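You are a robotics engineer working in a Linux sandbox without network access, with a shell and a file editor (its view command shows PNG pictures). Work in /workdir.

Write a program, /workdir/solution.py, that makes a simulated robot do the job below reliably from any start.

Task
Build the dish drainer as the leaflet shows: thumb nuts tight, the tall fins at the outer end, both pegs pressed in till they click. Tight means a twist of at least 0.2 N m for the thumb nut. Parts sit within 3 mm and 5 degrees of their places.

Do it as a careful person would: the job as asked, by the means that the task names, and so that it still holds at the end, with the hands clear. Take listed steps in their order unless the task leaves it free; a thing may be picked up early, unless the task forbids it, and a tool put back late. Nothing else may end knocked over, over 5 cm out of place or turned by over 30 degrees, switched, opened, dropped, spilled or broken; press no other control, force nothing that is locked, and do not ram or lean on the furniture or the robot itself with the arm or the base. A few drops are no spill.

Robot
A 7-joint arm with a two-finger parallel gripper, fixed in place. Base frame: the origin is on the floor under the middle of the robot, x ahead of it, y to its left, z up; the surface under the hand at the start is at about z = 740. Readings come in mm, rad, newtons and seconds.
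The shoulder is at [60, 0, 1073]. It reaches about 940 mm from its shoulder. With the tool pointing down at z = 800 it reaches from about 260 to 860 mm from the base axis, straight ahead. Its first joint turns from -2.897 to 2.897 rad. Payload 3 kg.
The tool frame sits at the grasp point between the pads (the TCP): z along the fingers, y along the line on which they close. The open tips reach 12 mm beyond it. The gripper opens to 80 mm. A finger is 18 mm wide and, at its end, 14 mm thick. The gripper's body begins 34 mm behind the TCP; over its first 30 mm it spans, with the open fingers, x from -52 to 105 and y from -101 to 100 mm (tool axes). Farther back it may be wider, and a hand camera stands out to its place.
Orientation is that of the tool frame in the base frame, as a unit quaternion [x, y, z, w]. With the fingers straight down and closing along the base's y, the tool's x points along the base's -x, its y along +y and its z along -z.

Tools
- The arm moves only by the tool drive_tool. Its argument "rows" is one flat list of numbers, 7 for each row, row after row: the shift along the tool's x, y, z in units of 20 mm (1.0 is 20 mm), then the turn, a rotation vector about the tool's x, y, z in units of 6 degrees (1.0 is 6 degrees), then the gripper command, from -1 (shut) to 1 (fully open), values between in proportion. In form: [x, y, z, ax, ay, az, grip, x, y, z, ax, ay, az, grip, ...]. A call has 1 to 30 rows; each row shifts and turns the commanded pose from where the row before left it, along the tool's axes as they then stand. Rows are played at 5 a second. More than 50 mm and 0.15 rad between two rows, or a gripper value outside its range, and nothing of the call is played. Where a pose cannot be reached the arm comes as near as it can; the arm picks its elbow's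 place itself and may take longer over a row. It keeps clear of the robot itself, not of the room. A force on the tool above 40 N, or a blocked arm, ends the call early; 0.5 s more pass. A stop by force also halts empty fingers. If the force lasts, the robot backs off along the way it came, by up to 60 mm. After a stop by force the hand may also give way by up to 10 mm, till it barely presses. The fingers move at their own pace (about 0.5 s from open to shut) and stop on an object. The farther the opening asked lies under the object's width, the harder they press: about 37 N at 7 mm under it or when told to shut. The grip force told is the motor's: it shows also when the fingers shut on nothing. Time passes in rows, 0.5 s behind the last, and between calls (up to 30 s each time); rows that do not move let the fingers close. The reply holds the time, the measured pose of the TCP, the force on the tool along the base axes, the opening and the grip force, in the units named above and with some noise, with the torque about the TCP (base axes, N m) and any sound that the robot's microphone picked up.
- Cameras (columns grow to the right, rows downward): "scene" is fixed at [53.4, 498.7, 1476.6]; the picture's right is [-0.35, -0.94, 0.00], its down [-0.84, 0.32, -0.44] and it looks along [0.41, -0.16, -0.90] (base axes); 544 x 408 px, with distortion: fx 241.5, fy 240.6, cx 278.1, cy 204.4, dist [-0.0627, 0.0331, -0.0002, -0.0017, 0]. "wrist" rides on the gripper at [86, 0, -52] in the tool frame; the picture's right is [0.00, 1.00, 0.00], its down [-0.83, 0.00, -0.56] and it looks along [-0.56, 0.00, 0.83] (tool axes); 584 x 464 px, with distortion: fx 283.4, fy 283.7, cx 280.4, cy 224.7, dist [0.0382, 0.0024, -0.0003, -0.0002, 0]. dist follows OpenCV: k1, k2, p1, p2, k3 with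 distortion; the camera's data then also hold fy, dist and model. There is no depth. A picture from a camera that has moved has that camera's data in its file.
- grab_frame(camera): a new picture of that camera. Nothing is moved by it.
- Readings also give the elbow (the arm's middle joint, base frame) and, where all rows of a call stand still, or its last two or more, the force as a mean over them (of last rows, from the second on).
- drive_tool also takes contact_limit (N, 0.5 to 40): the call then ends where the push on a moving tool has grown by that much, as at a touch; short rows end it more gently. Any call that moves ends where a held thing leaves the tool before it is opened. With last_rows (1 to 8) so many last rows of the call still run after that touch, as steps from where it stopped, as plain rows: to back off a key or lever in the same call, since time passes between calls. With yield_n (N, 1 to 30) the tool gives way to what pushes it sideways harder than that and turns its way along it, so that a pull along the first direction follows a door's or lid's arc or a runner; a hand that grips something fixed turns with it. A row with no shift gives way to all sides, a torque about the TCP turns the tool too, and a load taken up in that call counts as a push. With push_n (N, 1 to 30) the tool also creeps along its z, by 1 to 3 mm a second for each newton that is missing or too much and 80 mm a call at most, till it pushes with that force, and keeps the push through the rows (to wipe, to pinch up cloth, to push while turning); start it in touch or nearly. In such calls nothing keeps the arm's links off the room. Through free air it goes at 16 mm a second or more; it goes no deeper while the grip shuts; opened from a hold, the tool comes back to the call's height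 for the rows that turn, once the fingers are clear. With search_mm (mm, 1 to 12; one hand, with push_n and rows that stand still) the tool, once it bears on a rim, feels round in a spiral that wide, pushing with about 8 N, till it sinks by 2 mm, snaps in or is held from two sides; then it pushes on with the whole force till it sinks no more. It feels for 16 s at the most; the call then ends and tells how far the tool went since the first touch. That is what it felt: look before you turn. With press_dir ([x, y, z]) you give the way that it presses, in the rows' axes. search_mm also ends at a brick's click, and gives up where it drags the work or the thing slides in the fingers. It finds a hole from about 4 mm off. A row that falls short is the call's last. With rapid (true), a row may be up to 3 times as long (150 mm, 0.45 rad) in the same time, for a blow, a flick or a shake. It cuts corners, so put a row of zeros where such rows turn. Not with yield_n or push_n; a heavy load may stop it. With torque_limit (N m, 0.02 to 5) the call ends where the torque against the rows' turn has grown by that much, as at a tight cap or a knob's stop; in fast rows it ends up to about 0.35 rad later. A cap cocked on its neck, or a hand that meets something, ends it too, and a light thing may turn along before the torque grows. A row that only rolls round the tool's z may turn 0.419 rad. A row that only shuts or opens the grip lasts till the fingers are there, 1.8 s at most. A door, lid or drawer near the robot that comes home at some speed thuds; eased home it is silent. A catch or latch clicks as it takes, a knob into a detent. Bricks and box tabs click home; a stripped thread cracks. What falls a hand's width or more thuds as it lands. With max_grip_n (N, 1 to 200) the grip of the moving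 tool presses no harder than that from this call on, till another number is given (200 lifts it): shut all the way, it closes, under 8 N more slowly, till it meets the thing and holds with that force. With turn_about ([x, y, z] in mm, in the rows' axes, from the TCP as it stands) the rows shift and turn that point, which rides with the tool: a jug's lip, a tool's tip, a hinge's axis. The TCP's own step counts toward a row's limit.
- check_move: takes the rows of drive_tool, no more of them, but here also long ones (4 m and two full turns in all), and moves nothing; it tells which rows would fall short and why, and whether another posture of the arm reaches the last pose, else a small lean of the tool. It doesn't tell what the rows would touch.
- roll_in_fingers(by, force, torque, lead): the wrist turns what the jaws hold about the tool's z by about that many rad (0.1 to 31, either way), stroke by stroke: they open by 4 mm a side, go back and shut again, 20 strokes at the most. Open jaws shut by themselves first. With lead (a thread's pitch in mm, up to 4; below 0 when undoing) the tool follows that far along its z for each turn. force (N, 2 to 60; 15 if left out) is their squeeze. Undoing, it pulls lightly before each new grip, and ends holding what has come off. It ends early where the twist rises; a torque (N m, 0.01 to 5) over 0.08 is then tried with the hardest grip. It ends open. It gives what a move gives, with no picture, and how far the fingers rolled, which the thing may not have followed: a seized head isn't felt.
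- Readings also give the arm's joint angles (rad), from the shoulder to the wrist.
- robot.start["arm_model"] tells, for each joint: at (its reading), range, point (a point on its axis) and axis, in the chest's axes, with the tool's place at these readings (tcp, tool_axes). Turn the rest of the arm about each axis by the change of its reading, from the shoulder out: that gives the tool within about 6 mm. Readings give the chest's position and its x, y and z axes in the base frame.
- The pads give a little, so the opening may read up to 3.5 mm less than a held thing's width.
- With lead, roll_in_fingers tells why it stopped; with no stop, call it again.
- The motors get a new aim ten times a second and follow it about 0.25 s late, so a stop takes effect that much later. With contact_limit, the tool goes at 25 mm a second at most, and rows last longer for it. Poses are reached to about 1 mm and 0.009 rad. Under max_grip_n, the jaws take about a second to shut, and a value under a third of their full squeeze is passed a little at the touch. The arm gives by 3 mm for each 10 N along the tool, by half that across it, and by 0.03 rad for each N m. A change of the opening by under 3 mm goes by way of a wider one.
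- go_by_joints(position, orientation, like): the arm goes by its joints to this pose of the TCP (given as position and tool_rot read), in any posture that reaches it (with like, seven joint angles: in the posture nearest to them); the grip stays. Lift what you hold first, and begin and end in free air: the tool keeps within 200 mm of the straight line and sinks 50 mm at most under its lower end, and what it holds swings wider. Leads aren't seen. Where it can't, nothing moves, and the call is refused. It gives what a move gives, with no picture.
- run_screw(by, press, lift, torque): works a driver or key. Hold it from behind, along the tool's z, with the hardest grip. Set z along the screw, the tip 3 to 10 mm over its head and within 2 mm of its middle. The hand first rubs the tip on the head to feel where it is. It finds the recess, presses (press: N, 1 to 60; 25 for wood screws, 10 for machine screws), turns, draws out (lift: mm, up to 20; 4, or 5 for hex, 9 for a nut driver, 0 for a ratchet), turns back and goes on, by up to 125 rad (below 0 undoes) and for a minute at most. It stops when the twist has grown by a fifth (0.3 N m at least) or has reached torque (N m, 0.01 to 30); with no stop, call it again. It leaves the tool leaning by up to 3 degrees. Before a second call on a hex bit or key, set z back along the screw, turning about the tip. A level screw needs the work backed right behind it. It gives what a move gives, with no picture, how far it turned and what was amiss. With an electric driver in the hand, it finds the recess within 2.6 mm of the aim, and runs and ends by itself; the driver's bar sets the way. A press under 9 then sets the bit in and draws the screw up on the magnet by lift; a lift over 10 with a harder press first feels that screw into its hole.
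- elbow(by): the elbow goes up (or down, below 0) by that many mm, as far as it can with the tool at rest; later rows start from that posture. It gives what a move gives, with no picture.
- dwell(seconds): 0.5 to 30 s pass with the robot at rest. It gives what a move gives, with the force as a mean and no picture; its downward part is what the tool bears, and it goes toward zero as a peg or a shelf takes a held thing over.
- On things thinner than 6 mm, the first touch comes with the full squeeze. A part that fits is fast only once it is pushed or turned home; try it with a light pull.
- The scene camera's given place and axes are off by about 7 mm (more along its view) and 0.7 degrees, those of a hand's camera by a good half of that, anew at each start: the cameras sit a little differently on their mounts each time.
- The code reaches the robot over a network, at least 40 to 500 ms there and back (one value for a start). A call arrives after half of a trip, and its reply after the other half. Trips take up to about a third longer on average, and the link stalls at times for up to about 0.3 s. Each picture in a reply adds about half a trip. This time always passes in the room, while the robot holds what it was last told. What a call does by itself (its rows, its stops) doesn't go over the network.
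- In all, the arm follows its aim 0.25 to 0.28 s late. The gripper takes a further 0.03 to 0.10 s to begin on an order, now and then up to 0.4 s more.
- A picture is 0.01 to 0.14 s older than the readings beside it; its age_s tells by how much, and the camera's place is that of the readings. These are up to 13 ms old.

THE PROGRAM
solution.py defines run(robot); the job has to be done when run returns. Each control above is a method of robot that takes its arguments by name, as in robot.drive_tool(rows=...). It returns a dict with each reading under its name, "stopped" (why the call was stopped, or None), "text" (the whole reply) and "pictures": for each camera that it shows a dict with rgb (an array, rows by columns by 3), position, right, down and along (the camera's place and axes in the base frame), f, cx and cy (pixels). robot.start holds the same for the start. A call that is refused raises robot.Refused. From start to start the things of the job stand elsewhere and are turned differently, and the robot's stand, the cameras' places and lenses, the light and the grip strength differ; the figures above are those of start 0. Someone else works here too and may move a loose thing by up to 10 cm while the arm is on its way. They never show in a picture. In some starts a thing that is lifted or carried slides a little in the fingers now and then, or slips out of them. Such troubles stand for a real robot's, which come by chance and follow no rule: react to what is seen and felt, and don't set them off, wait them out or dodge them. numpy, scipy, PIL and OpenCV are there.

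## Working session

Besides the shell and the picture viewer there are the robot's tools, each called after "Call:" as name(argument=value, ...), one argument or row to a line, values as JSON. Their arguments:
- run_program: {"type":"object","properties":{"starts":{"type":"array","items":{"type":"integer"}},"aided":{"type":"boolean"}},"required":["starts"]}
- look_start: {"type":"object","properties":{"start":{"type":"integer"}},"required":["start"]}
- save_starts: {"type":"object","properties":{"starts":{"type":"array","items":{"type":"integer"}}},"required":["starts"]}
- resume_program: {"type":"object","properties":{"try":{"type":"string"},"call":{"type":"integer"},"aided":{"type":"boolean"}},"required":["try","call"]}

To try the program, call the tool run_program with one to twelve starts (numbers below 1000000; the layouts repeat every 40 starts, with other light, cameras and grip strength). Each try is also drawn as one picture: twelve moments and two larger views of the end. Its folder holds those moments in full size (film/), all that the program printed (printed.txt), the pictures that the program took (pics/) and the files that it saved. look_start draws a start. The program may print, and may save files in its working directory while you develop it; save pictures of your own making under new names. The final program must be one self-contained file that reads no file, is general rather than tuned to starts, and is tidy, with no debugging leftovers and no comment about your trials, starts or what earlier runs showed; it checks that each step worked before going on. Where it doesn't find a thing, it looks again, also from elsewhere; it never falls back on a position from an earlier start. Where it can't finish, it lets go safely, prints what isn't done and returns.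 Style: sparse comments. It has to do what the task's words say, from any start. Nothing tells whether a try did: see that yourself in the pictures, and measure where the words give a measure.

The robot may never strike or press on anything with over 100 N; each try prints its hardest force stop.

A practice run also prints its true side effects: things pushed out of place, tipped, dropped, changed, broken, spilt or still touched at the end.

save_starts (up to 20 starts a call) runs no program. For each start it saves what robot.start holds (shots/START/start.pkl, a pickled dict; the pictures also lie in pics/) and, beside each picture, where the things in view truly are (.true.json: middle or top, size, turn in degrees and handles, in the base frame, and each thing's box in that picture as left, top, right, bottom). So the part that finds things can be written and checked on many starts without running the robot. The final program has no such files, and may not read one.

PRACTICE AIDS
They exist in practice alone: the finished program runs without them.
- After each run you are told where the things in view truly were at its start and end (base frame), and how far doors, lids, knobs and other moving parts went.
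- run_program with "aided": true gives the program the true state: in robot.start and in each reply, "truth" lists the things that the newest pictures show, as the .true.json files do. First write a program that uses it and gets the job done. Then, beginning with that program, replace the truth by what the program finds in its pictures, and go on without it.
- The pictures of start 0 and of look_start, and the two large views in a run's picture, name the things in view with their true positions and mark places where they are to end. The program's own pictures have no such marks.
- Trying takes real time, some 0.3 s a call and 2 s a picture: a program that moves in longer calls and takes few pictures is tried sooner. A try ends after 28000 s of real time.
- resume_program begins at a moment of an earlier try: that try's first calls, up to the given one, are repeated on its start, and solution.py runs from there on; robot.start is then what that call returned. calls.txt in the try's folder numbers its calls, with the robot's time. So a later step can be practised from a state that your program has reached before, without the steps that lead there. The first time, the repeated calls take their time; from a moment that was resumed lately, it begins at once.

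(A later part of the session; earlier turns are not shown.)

Call:
run_program(
  starts=[204,205,206,207,208,209,210,211,215,216,217,218],
  aided=false,
)

```text
start 204: the program ran to its end; ended at 1354 s after 830 calls; force stops 0; side effects: none; picture: runs/038_start204/film.png
truly, at the start (base frame, mm): drainer slab middle [391.0, 440.0, 765.0], turned -38.0 degrees; notched rail middle [158.0, 396.0, 751.0], turned -76.0 degrees; notched rail middle [323.0, 181.0, 751.0], turned -47.0 degrees; tall plate fin middle [194.0, 836.0, 795.0], turned -79.0 degrees; tall plate fin middle [214.0, 736.0, 795.0], turned -79.0 degrees; tall plate fin middle [221.0, 703.0, 795.0], turned -79.0 degrees; short plate fin middle [227.0, 669.0, 779.0], turned -79.0 degrees; cutlery holder middle [801.0, 222.0, 781.0], turned -126.0 degrees; cutlery divider middle [501.0, 185.0, 809.0], turned -51.0 degrees; thumb nut middle [9.0, 521.0, 748.0], turned 143.0 degrees; thumb nut middle [99.0, 597.0, 748.0], turned -82.0 degrees; thumb nut middle [445.0, 23.0, 748.0], turned -130.0 degrees; thumb nut middle [588.0, -56.0, 748.0], turned -75.0 degrees; drying peg middle [536.0, 141.0, 808.0], turned 129.0 degrees; drying peg middle [571.0, 97.0, 808.0], turned 129.0 degrees; dish drainer leaflet middle [583.0, 621.0, 873.0], turned -41.0 degrees
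truly, at the end (base frame, mm): drainer slab middle [390.0, 438.0, 765.0], turned -38.0 degrees; notched rail middle [305.0, 448.0, 768.0], turned -38.0 degrees; notched rail middle [361.0, 518.0, 768.0], turned -38.0 degrees; tall plate fin middle [322.0, 491.0, 806.0], turned -38.0 degrees; tall plate fin middle [301.0, 507.0, 806.0], turned -39.0 degrees; tall plate fin middle [280.0, 524.0, 806.0], turned -39.0 degrees; short plate fin middle [386.0, 442.0, 790.0], turned -39.0 degrees; short plate fin middle [365.0, 458.0, 790.0], turned -39.0 degrees; short plate fin middle [343.0, 475.0, 790.0], turned -39.0 degrees; cutlery holder middle [512.0, 391.0, 798.0], turned -38.0 degrees; cutlery divider middle [512.0, 391.0, 812.0], turned -38.0 degrees; thumb nut middle [443.0, 454.0, 787.0], turned -129.0 degrees; thumb nut middle [387.0, 383.0, 787.0], turned -122.0 degrees; drying peg middle [431.0, 354.0, 808.0], turned 152.0 degrees; drying peg middle [491.0, 307.0, 807.0], turned 156.0 degrees; peg holder middle [536.0, 141.0, 758.0], turned -51.0 degrees
Trying again: something has been moved.
Trying again: something has been moved.
Trying again: something has been moved.
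Trying again: something has been moved.
The drainer is built.

start 205: the program ran to its end; ended at 1350 s after 738 calls; force stops 0; side effects: none; picture: runs/038_start205/film.png
truly, at the start (base frame, mm): drainer slab middle [501.0, 326.0, 765.0], turned -34.0 degrees; notched rail middle [256.0, 282.0, 751.0], turned -36.0 degrees; notched rail middle [480.0, 91.0, 751.0], turned -61.0 degrees; tall plate fin middle [235.0, 693.0, 795.0], turned -61.0 degrees; tall plate fin middle [284.0, 604.0, 795.0], turned -61.0 degrees; tall plate fin middle [301.0, 574.0, 795.0], turned -61.0 degrees; short plate fin middle [251.0, 664.0, 779.0], turned -61.0 degrees; short plate fin middle [268.0, 634.0, 779.0], turned -61.0 degrees; short plate fin middle [317.0, 544.0, 779.0], turned -61.0 degrees; cutlery holder middle [809.0, 110.0, 781.0], turned 161.0 degrees; cutlery divider middle [667.0, 76.0, 809.0], turned -46.0 degrees; thumb nut middle [130.0, 414.0, 748.0], turned 58.0 degrees; thumb nut middle [175.0, 530.0, 748.0], turned 7.0 degrees; thumb nut middle [554.0, -73.0, 748.0], turned 10.0 degrees; thumb nut middle [791.0, -65.0, 748.0], turned 34.0 degrees; drying peg middle [706.0, 36.0, 808.0], turned 134.0 degrees
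truly, at the end (base frame, mm): drainer slab middle [501.0, 324.0, 765.0], turned -34.0 degrees; notched rail middle [416.0, 326.0, 768.0], turned -34.0 degrees; notched rail middle [466.0, 402.0, 768.0], turned -34.0 degrees; tall plate fin middle [430.0, 371.0, 806.0], turned -34.0 degrees; tall plate fin middle [407.0, 386.0, 806.0], turned -34.0 degrees; tall plate fin middle [385.0, 401.0, 806.0], turned -34.0 degrees; short plate fin middle [497.0, 327.0, 790.0], turned -34.0 degrees; short plate fin middle [474.0, 341.0, 790.0], turned -34.0 degrees; short plate fin middle [452.0, 357.0, 790.0], turned -34.0 degrees; cutlery holder middle [626.0, 285.0, 798.0], turned 146.0 degrees; cutlery divider middle [626.0, 285.0, 812.0], turned -34.0 degrees; thumb nut middle [552.0, 343.0, 787.0], turned -9.0 degrees; thumb nut middle [329.0, 384.0, 787.0], turned 41.0 degrees; thumb nut middle [502.0, 269.0, 787.0], turned -56.0 degrees; drying peg middle [611.0, 200.0, 808.0], turned 145.0 degrees; drying peg middle [548.0, 242.0, 808.0], turned 161.0 degrees
The drainer is built.

start 206: the program ran to its end; ended at 1430 s after 864 calls; force stops 0; side effects: none; picture: runs/038_start206/film.png
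truly, at the start (base frame, mm): drainer slab middle [461.0, 425.0, 765.0], turned -48.0 degrees; notched rail middle [229.0, 425.0, 751.0], turned -26.0 degrees; notched rail middle [382.0, 240.0, 751.0], turned 106.0 degrees; tall plate fin middle [203.0, 777.0, 795.0], turned -55.0 degrees; tall plate fin middle [261.0, 693.0, 795.0], turned -55.0 degrees; tall plate fin middle [280.0, 665.0, 795.0], turned -55.0 degrees; short plate fin middle [222.0, 749.0, 779.0], turned -55.0 degrees; short plate fin middle [242.0, 721.0, 779.0], turned -55.0 degrees; short plate fin middle [299.0, 637.0, 779.0], turned -55.0 degrees; cutlery holder middle [714.0, 172.0, 781.0], turned 70.0 degrees; cutlery divider middle [582.0, 133.0, 809.0], turned -40.0 degrees; thumb nut middle [109.0, 530.0, 748.0], turned -44.0 degrees; thumb nut middle [67.0, 628.0, 748.0], turned -169.0 degrees; thumb nut middle [579.0, 30.0, 748.0], turned 21.0 degrees; thumb nut middle [669.0, -48.0, 748.0], turned 87.0 degrees; drying peg middle [625.0, 97.0, 808.0], turned 140.0 degrees
truly, at the end (base frame, mm): drainer slab middle [460.0, 424.0, 765.0], turned -48.0 degrees; notched rail middle [445.0, 508.0, 768.0], turned -48.0 degrees; notched rail middle [378.0, 448.0, 768.0], turned 132.0 degrees; tall plate fin middle [403.0, 488.0, 806.0], turned -48.0 degrees; tall plate fin middle [385.0, 508.0, 806.0], turned -48.0 degrees; tall plate fin middle [367.0, 528.0, 806.0], turned -48.0 degrees; short plate fin middle [438.0, 448.0, 790.0], turned -48.0 degrees; short plate fin middle [420.0, 468.0, 790.0], turned -48.0 degrees; short plate fin middle [456.0, 428.0, 790.0], turned -48.0 degrees; cutlery holder middle [570.0, 356.0, 798.0], turned 132.0 degrees; cutlery divider middle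 [570.0, 356.0, 812.0], turned -48.0 degrees; thumb nut middle [309.0, 525.0, 787.0], turned -86.0 degrees; thumb nut middle [376.0, 585.0, 787.0], turned 151.0 degrees; thumb nut middle [515.0, 430.0, 787.0], turned -25.0 degrees; thumb nut middle [447.0, 370.0, 787.0], turned 72.0 degrees; drying peg middle [485.0, 333.0, 807.0], turned 94.0 degrees
Trying again: the peg slipped out of the fingers.
Trying again: the peg slipped out of the fingers.
The drainer is built.

start 207: the program ran to its end; ended at 1338 s after 782 calls; force stops 0; side effects: none; picture: runs/038_start207/film.png
truly, at the start (base frame, mm): drainer slab middle [370.0, 385.0, 765.0], turned 136.0 degrees; notched rail middle [161.0, 314.0, 751.0], turned -47.0 degrees; notched rail middle [367.0, 181.0, 751.0], turned -49.0 degrees; tall plate fin middle [136.0, 817.0, 795.0], turned -62.0 degrees; tall plate fin middle [183.0, 727.0, 795.0], turned -62.0 degrees; tall plate fin middle [199.0, 696.0, 795.0], turned -62.0 degrees; short plate fin middle [152.0, 787.0, 779.0], turned -62.0 degrees; short plate fin middle [167.0, 757.0, 779.0], turned -62.0 degrees; short plate fin middle [215.0, 666.0, 779.0], turned -62.0 degrees; cutlery holder middle [746.0, 245.0, 781.0], turned -164.0 degrees; cutlery divider middle [618.0, 213.0, 809.0], turned -54.0 degrees; thumb nut middle [150.0, 511.0, 748.0], turned -164.0 degrees; thumb nut middle [57.0, 553.0, 748.0], turned 150.0 degrees; thumb nut middle [553.0, 83.0, 748.0], turned -124.0 degrees; thumb nut middle [551.0, 0.0, 748.0], turned -52.0 degrees; drying peg middle [651.0, 168.0, 808.0], turned 126.0 degrees
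truly, at the end (base frame, mm): drainer slab middle [369.0, 384.0, 765.0], turned 136.0 degrees; notched rail middle [451.0, 366.0, 768.0], turned -44.0 degrees; notched rail middle [389.0, 302.0, 768.0], turned -44.0 degrees; tall plate fin middle [429.0, 325.0, 806.0], turned -44.0 degrees; tall plate fin middle [448.0, 306.0, 806.0], turned -44.0 degrees; tall plate fin middle [468.0, 287.0, 806.0], turned -44.0 degrees; short plate fin middle [372.0, 381.0, 790.0], turned -44.0 degrees; short plate fin middle [391.0, 362.0, 790.0], turned -44.0 degrees; short plate fin middle [410.0, 343.0, 790.0], turned -44.0 degrees; cutlery holder middle [252.0, 443.0, 798.0], turned 136.0 degrees; cutlery divider middle [253.0, 444.0, 812.0], turned -44.0 degrees; thumb nut middle [377.0, 438.0, 787.0], turned 136.0 degrees; thumb nut middle [314.0, 374.0, 787.0], turned 93.0 degrees; thumb nut middle [526.0, 293.0, 787.0], turned -87.0 degrees; thumb nut middle [464.0, 229.0, 787.0], turned -51.0 degrees; drying peg middle [337.0, 474.0, 807.0], turned 166.0 degrees
Trying again: something has been moved.
The drainer is built.

start 208: the program ran to its end; ended at 1683 s after 929 calls; force stops 0; side effects: none; picture: runs/038_start208/film.png
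truly, at the start (base frame, mm): drainer slab middle [591.0, 376.0, 765.0], turned -46.0 degrees; notched rail middle [378.0, 308.0, 751.0], turned 103.0 degrees; notched rail middle [571.0, 76.0, 751.0], turned 137.0 degrees; tall plate fin middle [290.0, 669.0, 795.0], turned -27.0 degrees; tall plate fin middle [381.0, 622.0, 795.0], turned -27.0 degrees; tall plate fin middle [411.0, 606.0, 795.0], turned -27.0 degrees; short plate fin middle [320.0, 653.0, 779.0], turned -27.0 degrees; short plate fin middle [351.0, 638.0, 779.0], turned -27.0 degrees; short plate fin middle [441.0, 591.0, 779.0], turned -27.0 degrees; cutlery holder middle [932.0, 213.0, 781.0], turned 112.0 degrees; cutlery divider middle [634.0, 141.0, 809.0], turned -53.0 degrees; thumb nut middle [231.0, 409.0, 748.0], turned 118.0 degrees; thumb nut middle [290.0, 492.0, 748.0], turned -66.0 degrees; thumb nut middle [669.0, -34.0, 748.0], turned -158.0 degrees; thumb nut middle [751.0, -1.0, 748.0], turned -51.0 degrees; drying peg middle [667.0, 96.0, 808.0], turned 127.0 degrees
truly, at the end (base frame, mm): drainer slab middle [590.0, 375.0, 765.0], turned -46.0 degrees; notched rail middle [507.0, 397.0, 768.0], turned 134.0 degrees; notched rail middle [572.0, 458.0, 768.0], turned -46.0 degrees; tall plate fin middle [530.0, 437.0, 806.0], turned -46.0 degrees; tall plate fin middle [512.0, 457.0, 806.0], turned -46.0 degrees; tall plate fin middle [493.0, 476.0, 806.0], turned -46.0 degrees; short plate fin middle [567.0, 399.0, 790.0], turned -46.0 degrees; short plate fin middle [549.0, 418.0, 790.0], turned -46.0 degrees; short plate fin middle [586.0, 379.0, 790.0], turned -46.0 degrees; cutlery holder middle [703.0, 311.0, 798.0], turned 134.0 degrees; cutlery divider middle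 [703.0, 311.0, 812.0], turned -46.0 degrees; thumb nut middle [435.0, 471.0, 787.0], turned 79.0 degrees; thumb nut middle [579.0, 321.0, 787.0], turned 178.0 degrees; thumb nut middle [644.0, 383.0, 787.0], turned -153.0 degrees; drying peg middle [671.0, 231.0, 807.0], turned 134.0 degrees; drying peg middle [619.0, 285.0, 807.0], turned 147.0 degrees
The drainer is built.

start 209: the program ran to its end; ended at 1647 s after 960 calls; force stops 0; side effects: none; picture: runs/038_start209/film.png
truly, at the start (base frame, mm): drainer slab middle [573.0, 306.0, 765.0], turned -44.0 degrees; notched rail middle [295.0, 346.0, 751.0], turned -56.0 degrees; notched rail middle [554.0, 131.0, 751.0], turned -50.0 degrees; tall plate fin middle [249.0, 601.0, 795.0], turned -35.0 degrees; tall plate fin middle [333.0, 542.0, 795.0], turned -35.0 degrees; tall plate fin middle [361.0, 523.0, 795.0], turned -35.0 degrees; short plate fin middle [277.0, 581.0, 779.0], turned -35.0 degrees; short plate fin middle [305.0, 562.0, 779.0], turned -35.0 degrees; short plate fin middle [389.0, 503.0, 779.0], turned -35.0 degrees; cutlery holder middle [886.0, 258.0, 781.0], turned 70.0 degrees; cutlery divider middle [771.0, 76.0, 809.0], turned -43.0 degrees; thumb nut middle [146.0, 420.0, 748.0], turned 48.0 degrees; thumb nut middle [115.0, 467.0, 748.0], turned 130.0 degrees; thumb nut middle [611.0, -53.0, 748.0], turned -162.0 degrees; thumb nut middle [697.0, -28.0, 748.0], turned -144.0 degrees; drying peg middle [812.0, 38.0, 808.0], turned 137.0 degrees
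truly, at the end (base frame, mm): drainer slab middle [570.0, 303.0, 765.0], turned -43.0 degrees; notched rail middle [486.0, 319.0, 768.0], turned -43.0 degrees; notched rail middle [549.0, 385.0, 768.0], turned 137.0 degrees; tall plate fin middle [508.0, 362.0, 806.0], turned -43.0 degrees; tall plate fin middle [488.0, 380.0, 806.0], turned -43.0 degrees; tall plate fin middle [469.0, 399.0, 806.0], turned -43.0 degrees; short plate fin middle [566.0, 306.0, 790.0], turned -43.0 degrees; short plate fin middle [547.0, 325.0, 790.0], turned -43.0 degrees; short plate fin middle [527.0, 343.0, 790.0], turned -43.0 degrees; cutlery holder middle [686.0, 244.0, 798.0], turned 137.0 degrees; cutlery divider middle [687.0, 244.0, 812.0], turned -43.0 degrees; thumb nut middle [625.0, 313.0, 787.0], turned -38.0 degrees; thumb nut middle [473.0, 456.0, 787.0], turned 62.0 degrees; thumb nut middle [411.0, 390.0, 787.0], turned -128.0 degrees; thumb nut middle [563.0, 248.0, 787.0], turned -140.0 degrees; drying peg middle [659.0, 162.0, 808.0], turned 151.0 degrees
The drainer is built.

start 210: the program ran to its end; ended at 1259 s after 799 calls; force stops 0; side effects: none; picture: runs/038_start210/film.png
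truly, at the start (base frame, mm): drainer slab middle [507.0, 362.0, 765.0], turned -44.0 degrees; notched rail middle [405.0, 154.0, 751.0], turned 140.0 degrees; notched rail middle [457.0, 178.0, 751.0], turned -48.0 degrees; tall plate fin middle [271.0, 745.0, 795.0], turned -60.0 degrees; tall plate fin middle [322.0, 656.0, 795.0], turned -60.0 degrees; tall plate fin middle [339.0, 627.0, 795.0], turned -60.0 degrees; short plate fin middle [288.0, 715.0, 779.0], turned -60.0 degrees; short plate fin middle [305.0, 686.0, 779.0], turned -60.0 degrees; short plate fin middle [356.0, 597.0, 779.0], turned -60.0 degrees; cutlery holder middle [821.0, 137.0, 781.0], turned -45.0 degrees; cutlery divider middle [687.0, 90.0, 809.0], turned -39.0 degrees; thumb nut middle [213.0, 469.0, 748.0], turned 19.0 degrees; thumb nut middle [133.0, 433.0, 748.0], turned 19.0 degrees; thumb nut middle [569.0, 24.0, 748.0], turned 48.0 degrees; thumb nut middle [622.0, -20.0, 748.0], turned 7.0 degrees; drying peg middle [731.0, 55.0, 808.0], turned 141.0 degrees
truly, at the end (base frame, mm): drainer slab middle [506.0, 361.0, 765.0], turned -44.0 degrees; notched rail middle [422.0, 379.0, 768.0], turned -44.0 degrees; notched rail middle [485.0, 444.0, 768.0], turned -44.0 degrees; tall plate fin middle [445.0, 421.0, 806.0], turned -44.0 degrees; tall plate fin middle [425.0, 439.0, 806.0], turned -44.0 degrees; tall plate fin middle [406.0, 458.0, 806.0], turned -44.0 degrees; short plate fin middle [502.0, 365.0, 790.0], turned -44.0 degrees; short plate fin middle [483.0, 384.0, 790.0], turned -44.0 degrees; short plate fin middle [463.0, 402.0, 790.0], turned -44.0 degrees; cutlery holder middle [622.0, 301.0, 798.0], turned 136.0 degrees; cutlery divider middle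 [622.0, 301.0, 812.0], turned -44.0 degrees; thumb nut middle [349.0, 451.0, 787.0], turned -23.0 degrees; thumb nut middle [498.0, 307.0, 787.0], turned -53.0 degrees; thumb nut middle [560.0, 371.0, 787.0], turned 79.0 degrees; thumb nut middle [411.0, 516.0, 787.0], turned 39.0 degrees; drying peg middle [592.0, 220.0, 808.0], turned 166.0 degrees
The drainer is built.

start 211: the program ran to its end; ended at 1396 s after 832 calls; force stops 0; side effects: none; picture: runs/038_start211/film.png
truly, at the start (base frame, mm): drainer slab middle [604.0, 136.0, 765.0], turned -94.0 degrees; notched rail middle [450.0, 351.0, 751.0], turned -99.0 degrees; notched rail middle [413.0, 3.0, 751.0], turned -112.0 degrees; tall plate fin middle [566.0, 574.0, 795.0], turned -62.0 degrees; tall plate fin middle [614.0, 484.0, 795.0], turned -62.0 degrees; tall plate fin middle [630.0, 454.0, 795.0], turned -62.0 degrees; short plate fin middle [582.0, 544.0, 779.0], turned -62.0 degrees; short plate fin middle [598.0, 514.0, 779.0], turned -62.0 degrees; short plate fin middle [645.0, 424.0, 779.0], turned -62.0 degrees; cutlery holder middle [783.0, -199.0, 781.0], turned 143.0 degrees; cutlery divider middle [510.0, -162.0, 809.0], turned -87.0 degrees; thumb nut middle [346.0, 394.0, 748.0], turned 64.0 degrees; thumb nut middle [359.0, 494.0, 748.0], turned -119.0 degrees; thumb nut middle [430.0, -251.0, 748.0], turned 36.0 degrees; thumb nut middle [400.0, -312.0, 748.0], turned -108.0 degrees; drying peg middle [513.0, -218.0, 808.0], turned 93.0 degrees
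truly, at the end (base frame, mm): drainer slab middle [603.0, 136.0, 765.0], turned -94.0 degrees; notched rail middle [564.0, 212.0, 768.0], turned -94.0 degrees; notched rail middle [654.0, 205.0, 768.0], turned -94.0 degrees; tall plate fin middle [609.0, 222.0, 806.0], turned -94.0 degrees; tall plate fin middle [611.0, 248.0, 806.0], turned -94.0 degrees; tall plate fin middle [614.0, 275.0, 806.0], turned -94.0 degrees; short plate fin middle [603.0, 142.0, 790.0], turned -94.0 degrees; short plate fin middle [605.0, 169.0, 790.0], turned -94.0 degrees; short plate fin middle [608.0, 195.0, 790.0], turned -94.0 degrees; cutlery holder middle [630.0, 9.0, 798.0], turned -94.0 degrees; cutlery divider middle [630.0, 10.0, 812.0], turned -94.0 degrees; thumb nut middle [572.0, 315.0, 787.0], turned 21.0 degrees; thumb nut middle [661.0, 308.0, 787.0], turned -178.0 degrees; thumb nut middle [645.0, 101.0, 787.0], turned 34.0 degrees; thumb nut middle [556.0, 107.0, 787.0], turned -76.0 degrees; drying peg middle [549.0, -20.0, 808.0], turned 116.0 degrees
Trying again: something has been moved.
The drainer is built.

start 215: the program ran to its end; ended at 1235 s after 786 calls; force stops 0; side effects: none; picture: runs/038_start215/film.png
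truly, at the start (base frame, mm): drainer slab middle [541.0, 402.0, 765.0], turned 136.0 degrees; notched rail middle [315.0, 350.0, 751.0], turned 107.0 degrees; notched rail middle [518.0, 95.0, 751.0], turned -32.0 degrees; tall plate fin middle [250.0, 683.0, 795.0], turned -43.0 degrees; tall plate fin middle [325.0, 613.0, 795.0], turned -43.0 degrees; tall plate fin middle [350.0, 590.0, 795.0], turned -43.0 degrees; short plate fin middle [275.0, 660.0, 779.0], turned -43.0 degrees; short plate fin middle [300.0, 637.0, 779.0], turned -43.0 degrees; short plate fin middle [375.0, 567.0, 779.0], turned -43.0 degrees; cutlery holder middle [839.0, 215.0, 781.0], turned -3.0 degrees; cutlery divider middle [697.0, 105.0, 809.0], turned -43.0 degrees; thumb nut middle [178.0, 483.0, 748.0], turned 67.0 degrees; thumb nut middle [178.0, 591.0, 748.0], turned 110.0 degrees; thumb nut middle [661.0, -52.0, 748.0], turned 69.0 degrees; thumb nut middle [628.0, -16.0, 748.0], turned 70.0 degrees; drying peg middle [738.0, 67.0, 808.0], turned 137.0 degrees
truly, at the end (base frame, mm): drainer slab middle [540.0, 401.0, 765.0], turned 136.0 degrees; notched rail middle [623.0, 383.0, 768.0], turned 136.0 degrees; notched rail middle [560.0, 319.0, 768.0], turned 136.0 degrees; tall plate fin middle [601.0, 342.0, 806.0], turned -44.0 degrees; tall plate fin middle [620.0, 323.0, 806.0], turned -44.0 degrees; tall plate fin middle [639.0, 304.0, 806.0], turned -44.0 degrees; short plate fin middle [543.0, 398.0, 790.0], turned -44.0 degrees; short plate fin middle [562.0, 379.0, 790.0], turned -44.0 degrees; short plate fin middle [582.0, 361.0, 790.0], turned -44.0 degrees; cutlery holder middle [424.0, 460.0, 798.0], turned 136.0 degrees; cutlery divider middle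 [423.0, 460.0, 812.0], turned -44.0 degrees; thumb nut middle [549.0, 456.0, 787.0], turned 14.0 degrees; thumb nut middle [486.0, 391.0, 787.0], turned 129.0 degrees; thumb nut middle [698.0, 311.0, 787.0], turned 62.0 degrees; thumb nut middle [635.0, 246.0, 787.0], turned 76.0 degrees; drying peg middle [509.0, 491.0, 807.0], turned 166.0 degrees
The drainer is built.

start 216: the program ran to its end; ended at 1391 s after 824 calls; force stops 0; side effects: none; picture: runs/038_start216/film.png
truly, at the start (base frame, mm): drainer slab middle [519.0, 387.0, 765.0], turned -49.0 degrees; notched rail middle [268.0, 292.0, 751.0], turned -46.0 degrees; notched rail middle [387.0, 290.0, 751.0], turned -48.0 degrees; tall plate fin middle [182.0, 695.0, 795.0], turned -56.0 degrees; tall plate fin middle [239.0, 610.0, 795.0], turned -56.0 degrees; tall plate fin middle [258.0, 581.0, 795.0], turned -56.0 degrees; short plate fin middle [201.0, 666.0, 779.0], turned -56.0 degrees; short plate fin middle [220.0, 638.0, 779.0], turned -56.0 degrees; short plate fin middle [277.0, 553.0, 779.0], turned -56.0 degrees; cutlery holder middle [816.0, 208.0, 781.0], turned 10.0 degrees; cutlery divider middle [669.0, 155.0, 809.0], turned -60.0 degrees; thumb nut middle [207.0, 445.0, 748.0], turned 142.0 degrees; thumb nut middle [58.0, 622.0, 748.0], turned -65.0 degrees; thumb nut middle [578.0, 102.0, 748.0], turned -177.0 degrees; thumb nut middle [603.0, 21.0, 748.0], turned 130.0 degrees; drying peg middle [698.0, 106.0, 808.0], turned 120.0 degrees
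truly, at the end (base frame, mm): drainer slab middle [518.0, 386.0, 765.0], turned -49.0 degrees; notched rail middle [436.0, 410.0, 768.0], turned -49.0 degrees; notched rail middle [503.0, 469.0, 768.0], turned -49.0 degrees; tall plate fin middle [461.0, 450.0, 806.0], turned -49.0 degrees; tall plate fin middle [443.0, 470.0, 806.0], turned -49.0 degrees; tall plate fin middle [425.0, 490.0, 806.0], turned -49.0 degrees; short plate fin middle [513.0, 389.0, 790.0], turned -49.0 degrees; short plate fin middle [496.0, 409.0, 790.0], turned -49.0 degrees; short plate fin middle [478.0, 429.0, 790.0], turned -49.0 degrees; cutlery holder middle [629.0, 317.0, 798.0], turned 132.0 degrees; cutlery divider middle [628.0, 317.0, 812.0], turned -48.0 degrees; thumb nut middle [505.0, 332.0, 787.0], turned 44.0 degrees; thumb nut middle [573.0, 391.0, 787.0], turned -64.0 degrees; thumb nut middle [368.0, 488.0, 787.0], turned -173.0 degrees; thumb nut middle [435.0, 547.0, 787.0], turned 159.0 degrees; drying peg middle [543.0, 294.0, 808.0], turned 146.0 degrees
Trying again: something has been moved.
Trying again: the nut slipped out of the fingers.
The drainer is built.

start 217: the program ran to its end; ended at 1220 s after 760 calls; force stops 0; side effects: none; picture: runs/038_start217/film.png
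truly, at the start (base frame, mm): drainer slab middle [530.0, 342.0, 765.0], turned -45.0 degrees; notched rail middle [438.0, 259.0, 751.0], turned 139.0 degrees; notched rail middle [415.0, 182.0, 751.0], turned -52.0 degrees; tall plate fin middle [334.0, 769.0, 795.0], turned -49.0 degrees; tall plate fin middle [400.0, 692.0, 795.0], turned -49.0 degrees; tall plate fin middle [422.0, 666.0, 795.0], turned -49.0 degrees; short plate fin middle [356.0, 744.0, 779.0], turned -49.0 degrees; short plate fin middle [378.0, 718.0, 779.0], turned -49.0 degrees; short plate fin middle [444.0, 640.0, 779.0], turned -49.0 degrees; cutlery holder middle [818.0, 233.0, 781.0], turned 101.0 degrees; cutlery divider middle [748.0, 117.0, 809.0], turned -51.0 degrees; thumb nut middle [248.0, 404.0, 748.0], turned 98.0 degrees; thumb nut middle [226.0, 556.0, 748.0], turned -121.0 degrees; thumb nut middle [659.0, 88.0, 748.0], turned 85.0 degrees; thumb nut middle [586.0, 90.0, 748.0], turned 107.0 degrees; drying peg middle [784.0, 74.0, 808.0], turned 129.0 degrees
truly, at the end (base frame, mm): drainer slab middle [529.0, 340.0, 765.0], turned -45.0 degrees; notched rail middle [510.0, 424.0, 768.0], turned 135.0 degrees; notched rail middle [446.0, 360.0, 768.0], turned -45.0 degrees; tall plate fin middle [468.0, 401.0, 806.0], turned -45.0 degrees; tall plate fin middle [449.0, 420.0, 806.0], turned -45.0 degrees; tall plate fin middle [430.0, 439.0, 806.0], turned -45.0 degrees; short plate fin middle [525.0, 344.0, 790.0], turned -45.0 degrees; short plate fin middle [506.0, 364.0, 790.0], turned -45.0 degrees; short plate fin middle [487.0, 383.0, 790.0], turned -45.0 degrees; cutlery holder middle [643.0, 278.0, 798.0], turned 135.0 degrees; cutlery divider middle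 [643.0, 278.0, 812.0], turned -45.0 degrees; thumb nut middle [519.0, 286.0, 787.0], turned 63.0 degrees; thumb nut middle [583.0, 349.0, 787.0], turned 103.0 degrees; drying peg middle [612.0, 197.0, 807.0], turned 150.0 degrees; drying peg middle [559.0, 251.0, 807.0], turned 150.0 degrees; peg holder middle [784.0, 74.0, 758.0], turned -51.0 degrees
Trying again: the nut slipped out of the fingers.
The drainer is built.

start 218: the program ran to its end; ended at 1513 s after 1015 calls; force stops 0; side effects: none; picture: runs/038_start218/film.png
truly, at the start (base frame, mm): drainer slab middle [436.0, 392.0, 765.0], turned 133.0 degrees; notched rail middle [143.0, 370.0, 751.0], turned 141.0 degrees; notched rail middle [345.0, 211.0, 751.0], turned -8.0 degrees; tall plate fin middle [147.0, 729.0, 795.0], turned -50.0 degrees; tall plate fin middle [212.0, 650.0, 795.0], turned -50.0 degrees; tall plate fin middle [234.0, 624.0, 795.0], turned -50.0 degrees; short plate fin middle [169.0, 703.0, 779.0], turned -50.0 degrees; short plate fin middle [191.0, 677.0, 779.0], turned -50.0 degrees; short plate fin middle [256.0, 598.0, 779.0], turned -50.0 degrees; cutlery holder middle [788.0, 185.0, 781.0], turned 70.0 degrees; cutlery divider middle [542.0, 147.0, 809.0], turned -45.0 degrees; thumb nut middle [206.0, 431.0, 748.0], turned -13.0 degrees; thumb nut middle [110.0, 519.0, 748.0], turned 89.0 degrees; thumb nut middle [458.0, 58.0, 748.0], turned 49.0 degrees; thumb nut middle [553.0, -28.0, 748.0], turned 1.0 degrees; drying peg middle [582.0, 107.0, 808.0], turned 135.0 degrees
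truly, at the end (base frame, mm): drainer slab middle [435.0, 392.0, 765.0], turned 133.0 degrees; notched rail middle [516.0, 370.0, 768.0], turned 133.0 degrees; notched rail middle [451.0, 310.0, 768.0], turned 133.0 degrees; tall plate fin middle [492.0, 330.0, 806.0], turned -47.0 degrees; tall plate fin middle [510.0, 310.0, 806.0], turned -47.0 degrees; tall plate fin middle [529.0, 291.0, 806.0], turned -47.0 degrees; short plate fin middle [438.0, 389.0, 790.0], turned -47.0 degrees; short plate fin middle [456.0, 369.0, 790.0], turned -47.0 degrees; short plate fin middle [474.0, 349.0, 790.0], turned -47.0 degrees; cutlery holder middle [322.0, 458.0, 798.0], turned 133.0 degrees; cutlery divider middle [322.0, 458.0, 812.0], turned -47.0 degrees; thumb nut middle [587.0, 293.0, 787.0], turned -91.0 degrees; thumb nut middle [380.0, 385.0, 787.0], turned 60.0 degrees; thumb nut middle [446.0, 446.0, 787.0], turned 61.0 degrees; drying peg middle [408.0, 483.0, 807.0], turned 178.0 degrees; drying peg middle [357.0, 539.0, 808.0], turned -169.0 degrees
Trying again: the tall fin slipped out of the fingers.
The drainer is built.
```

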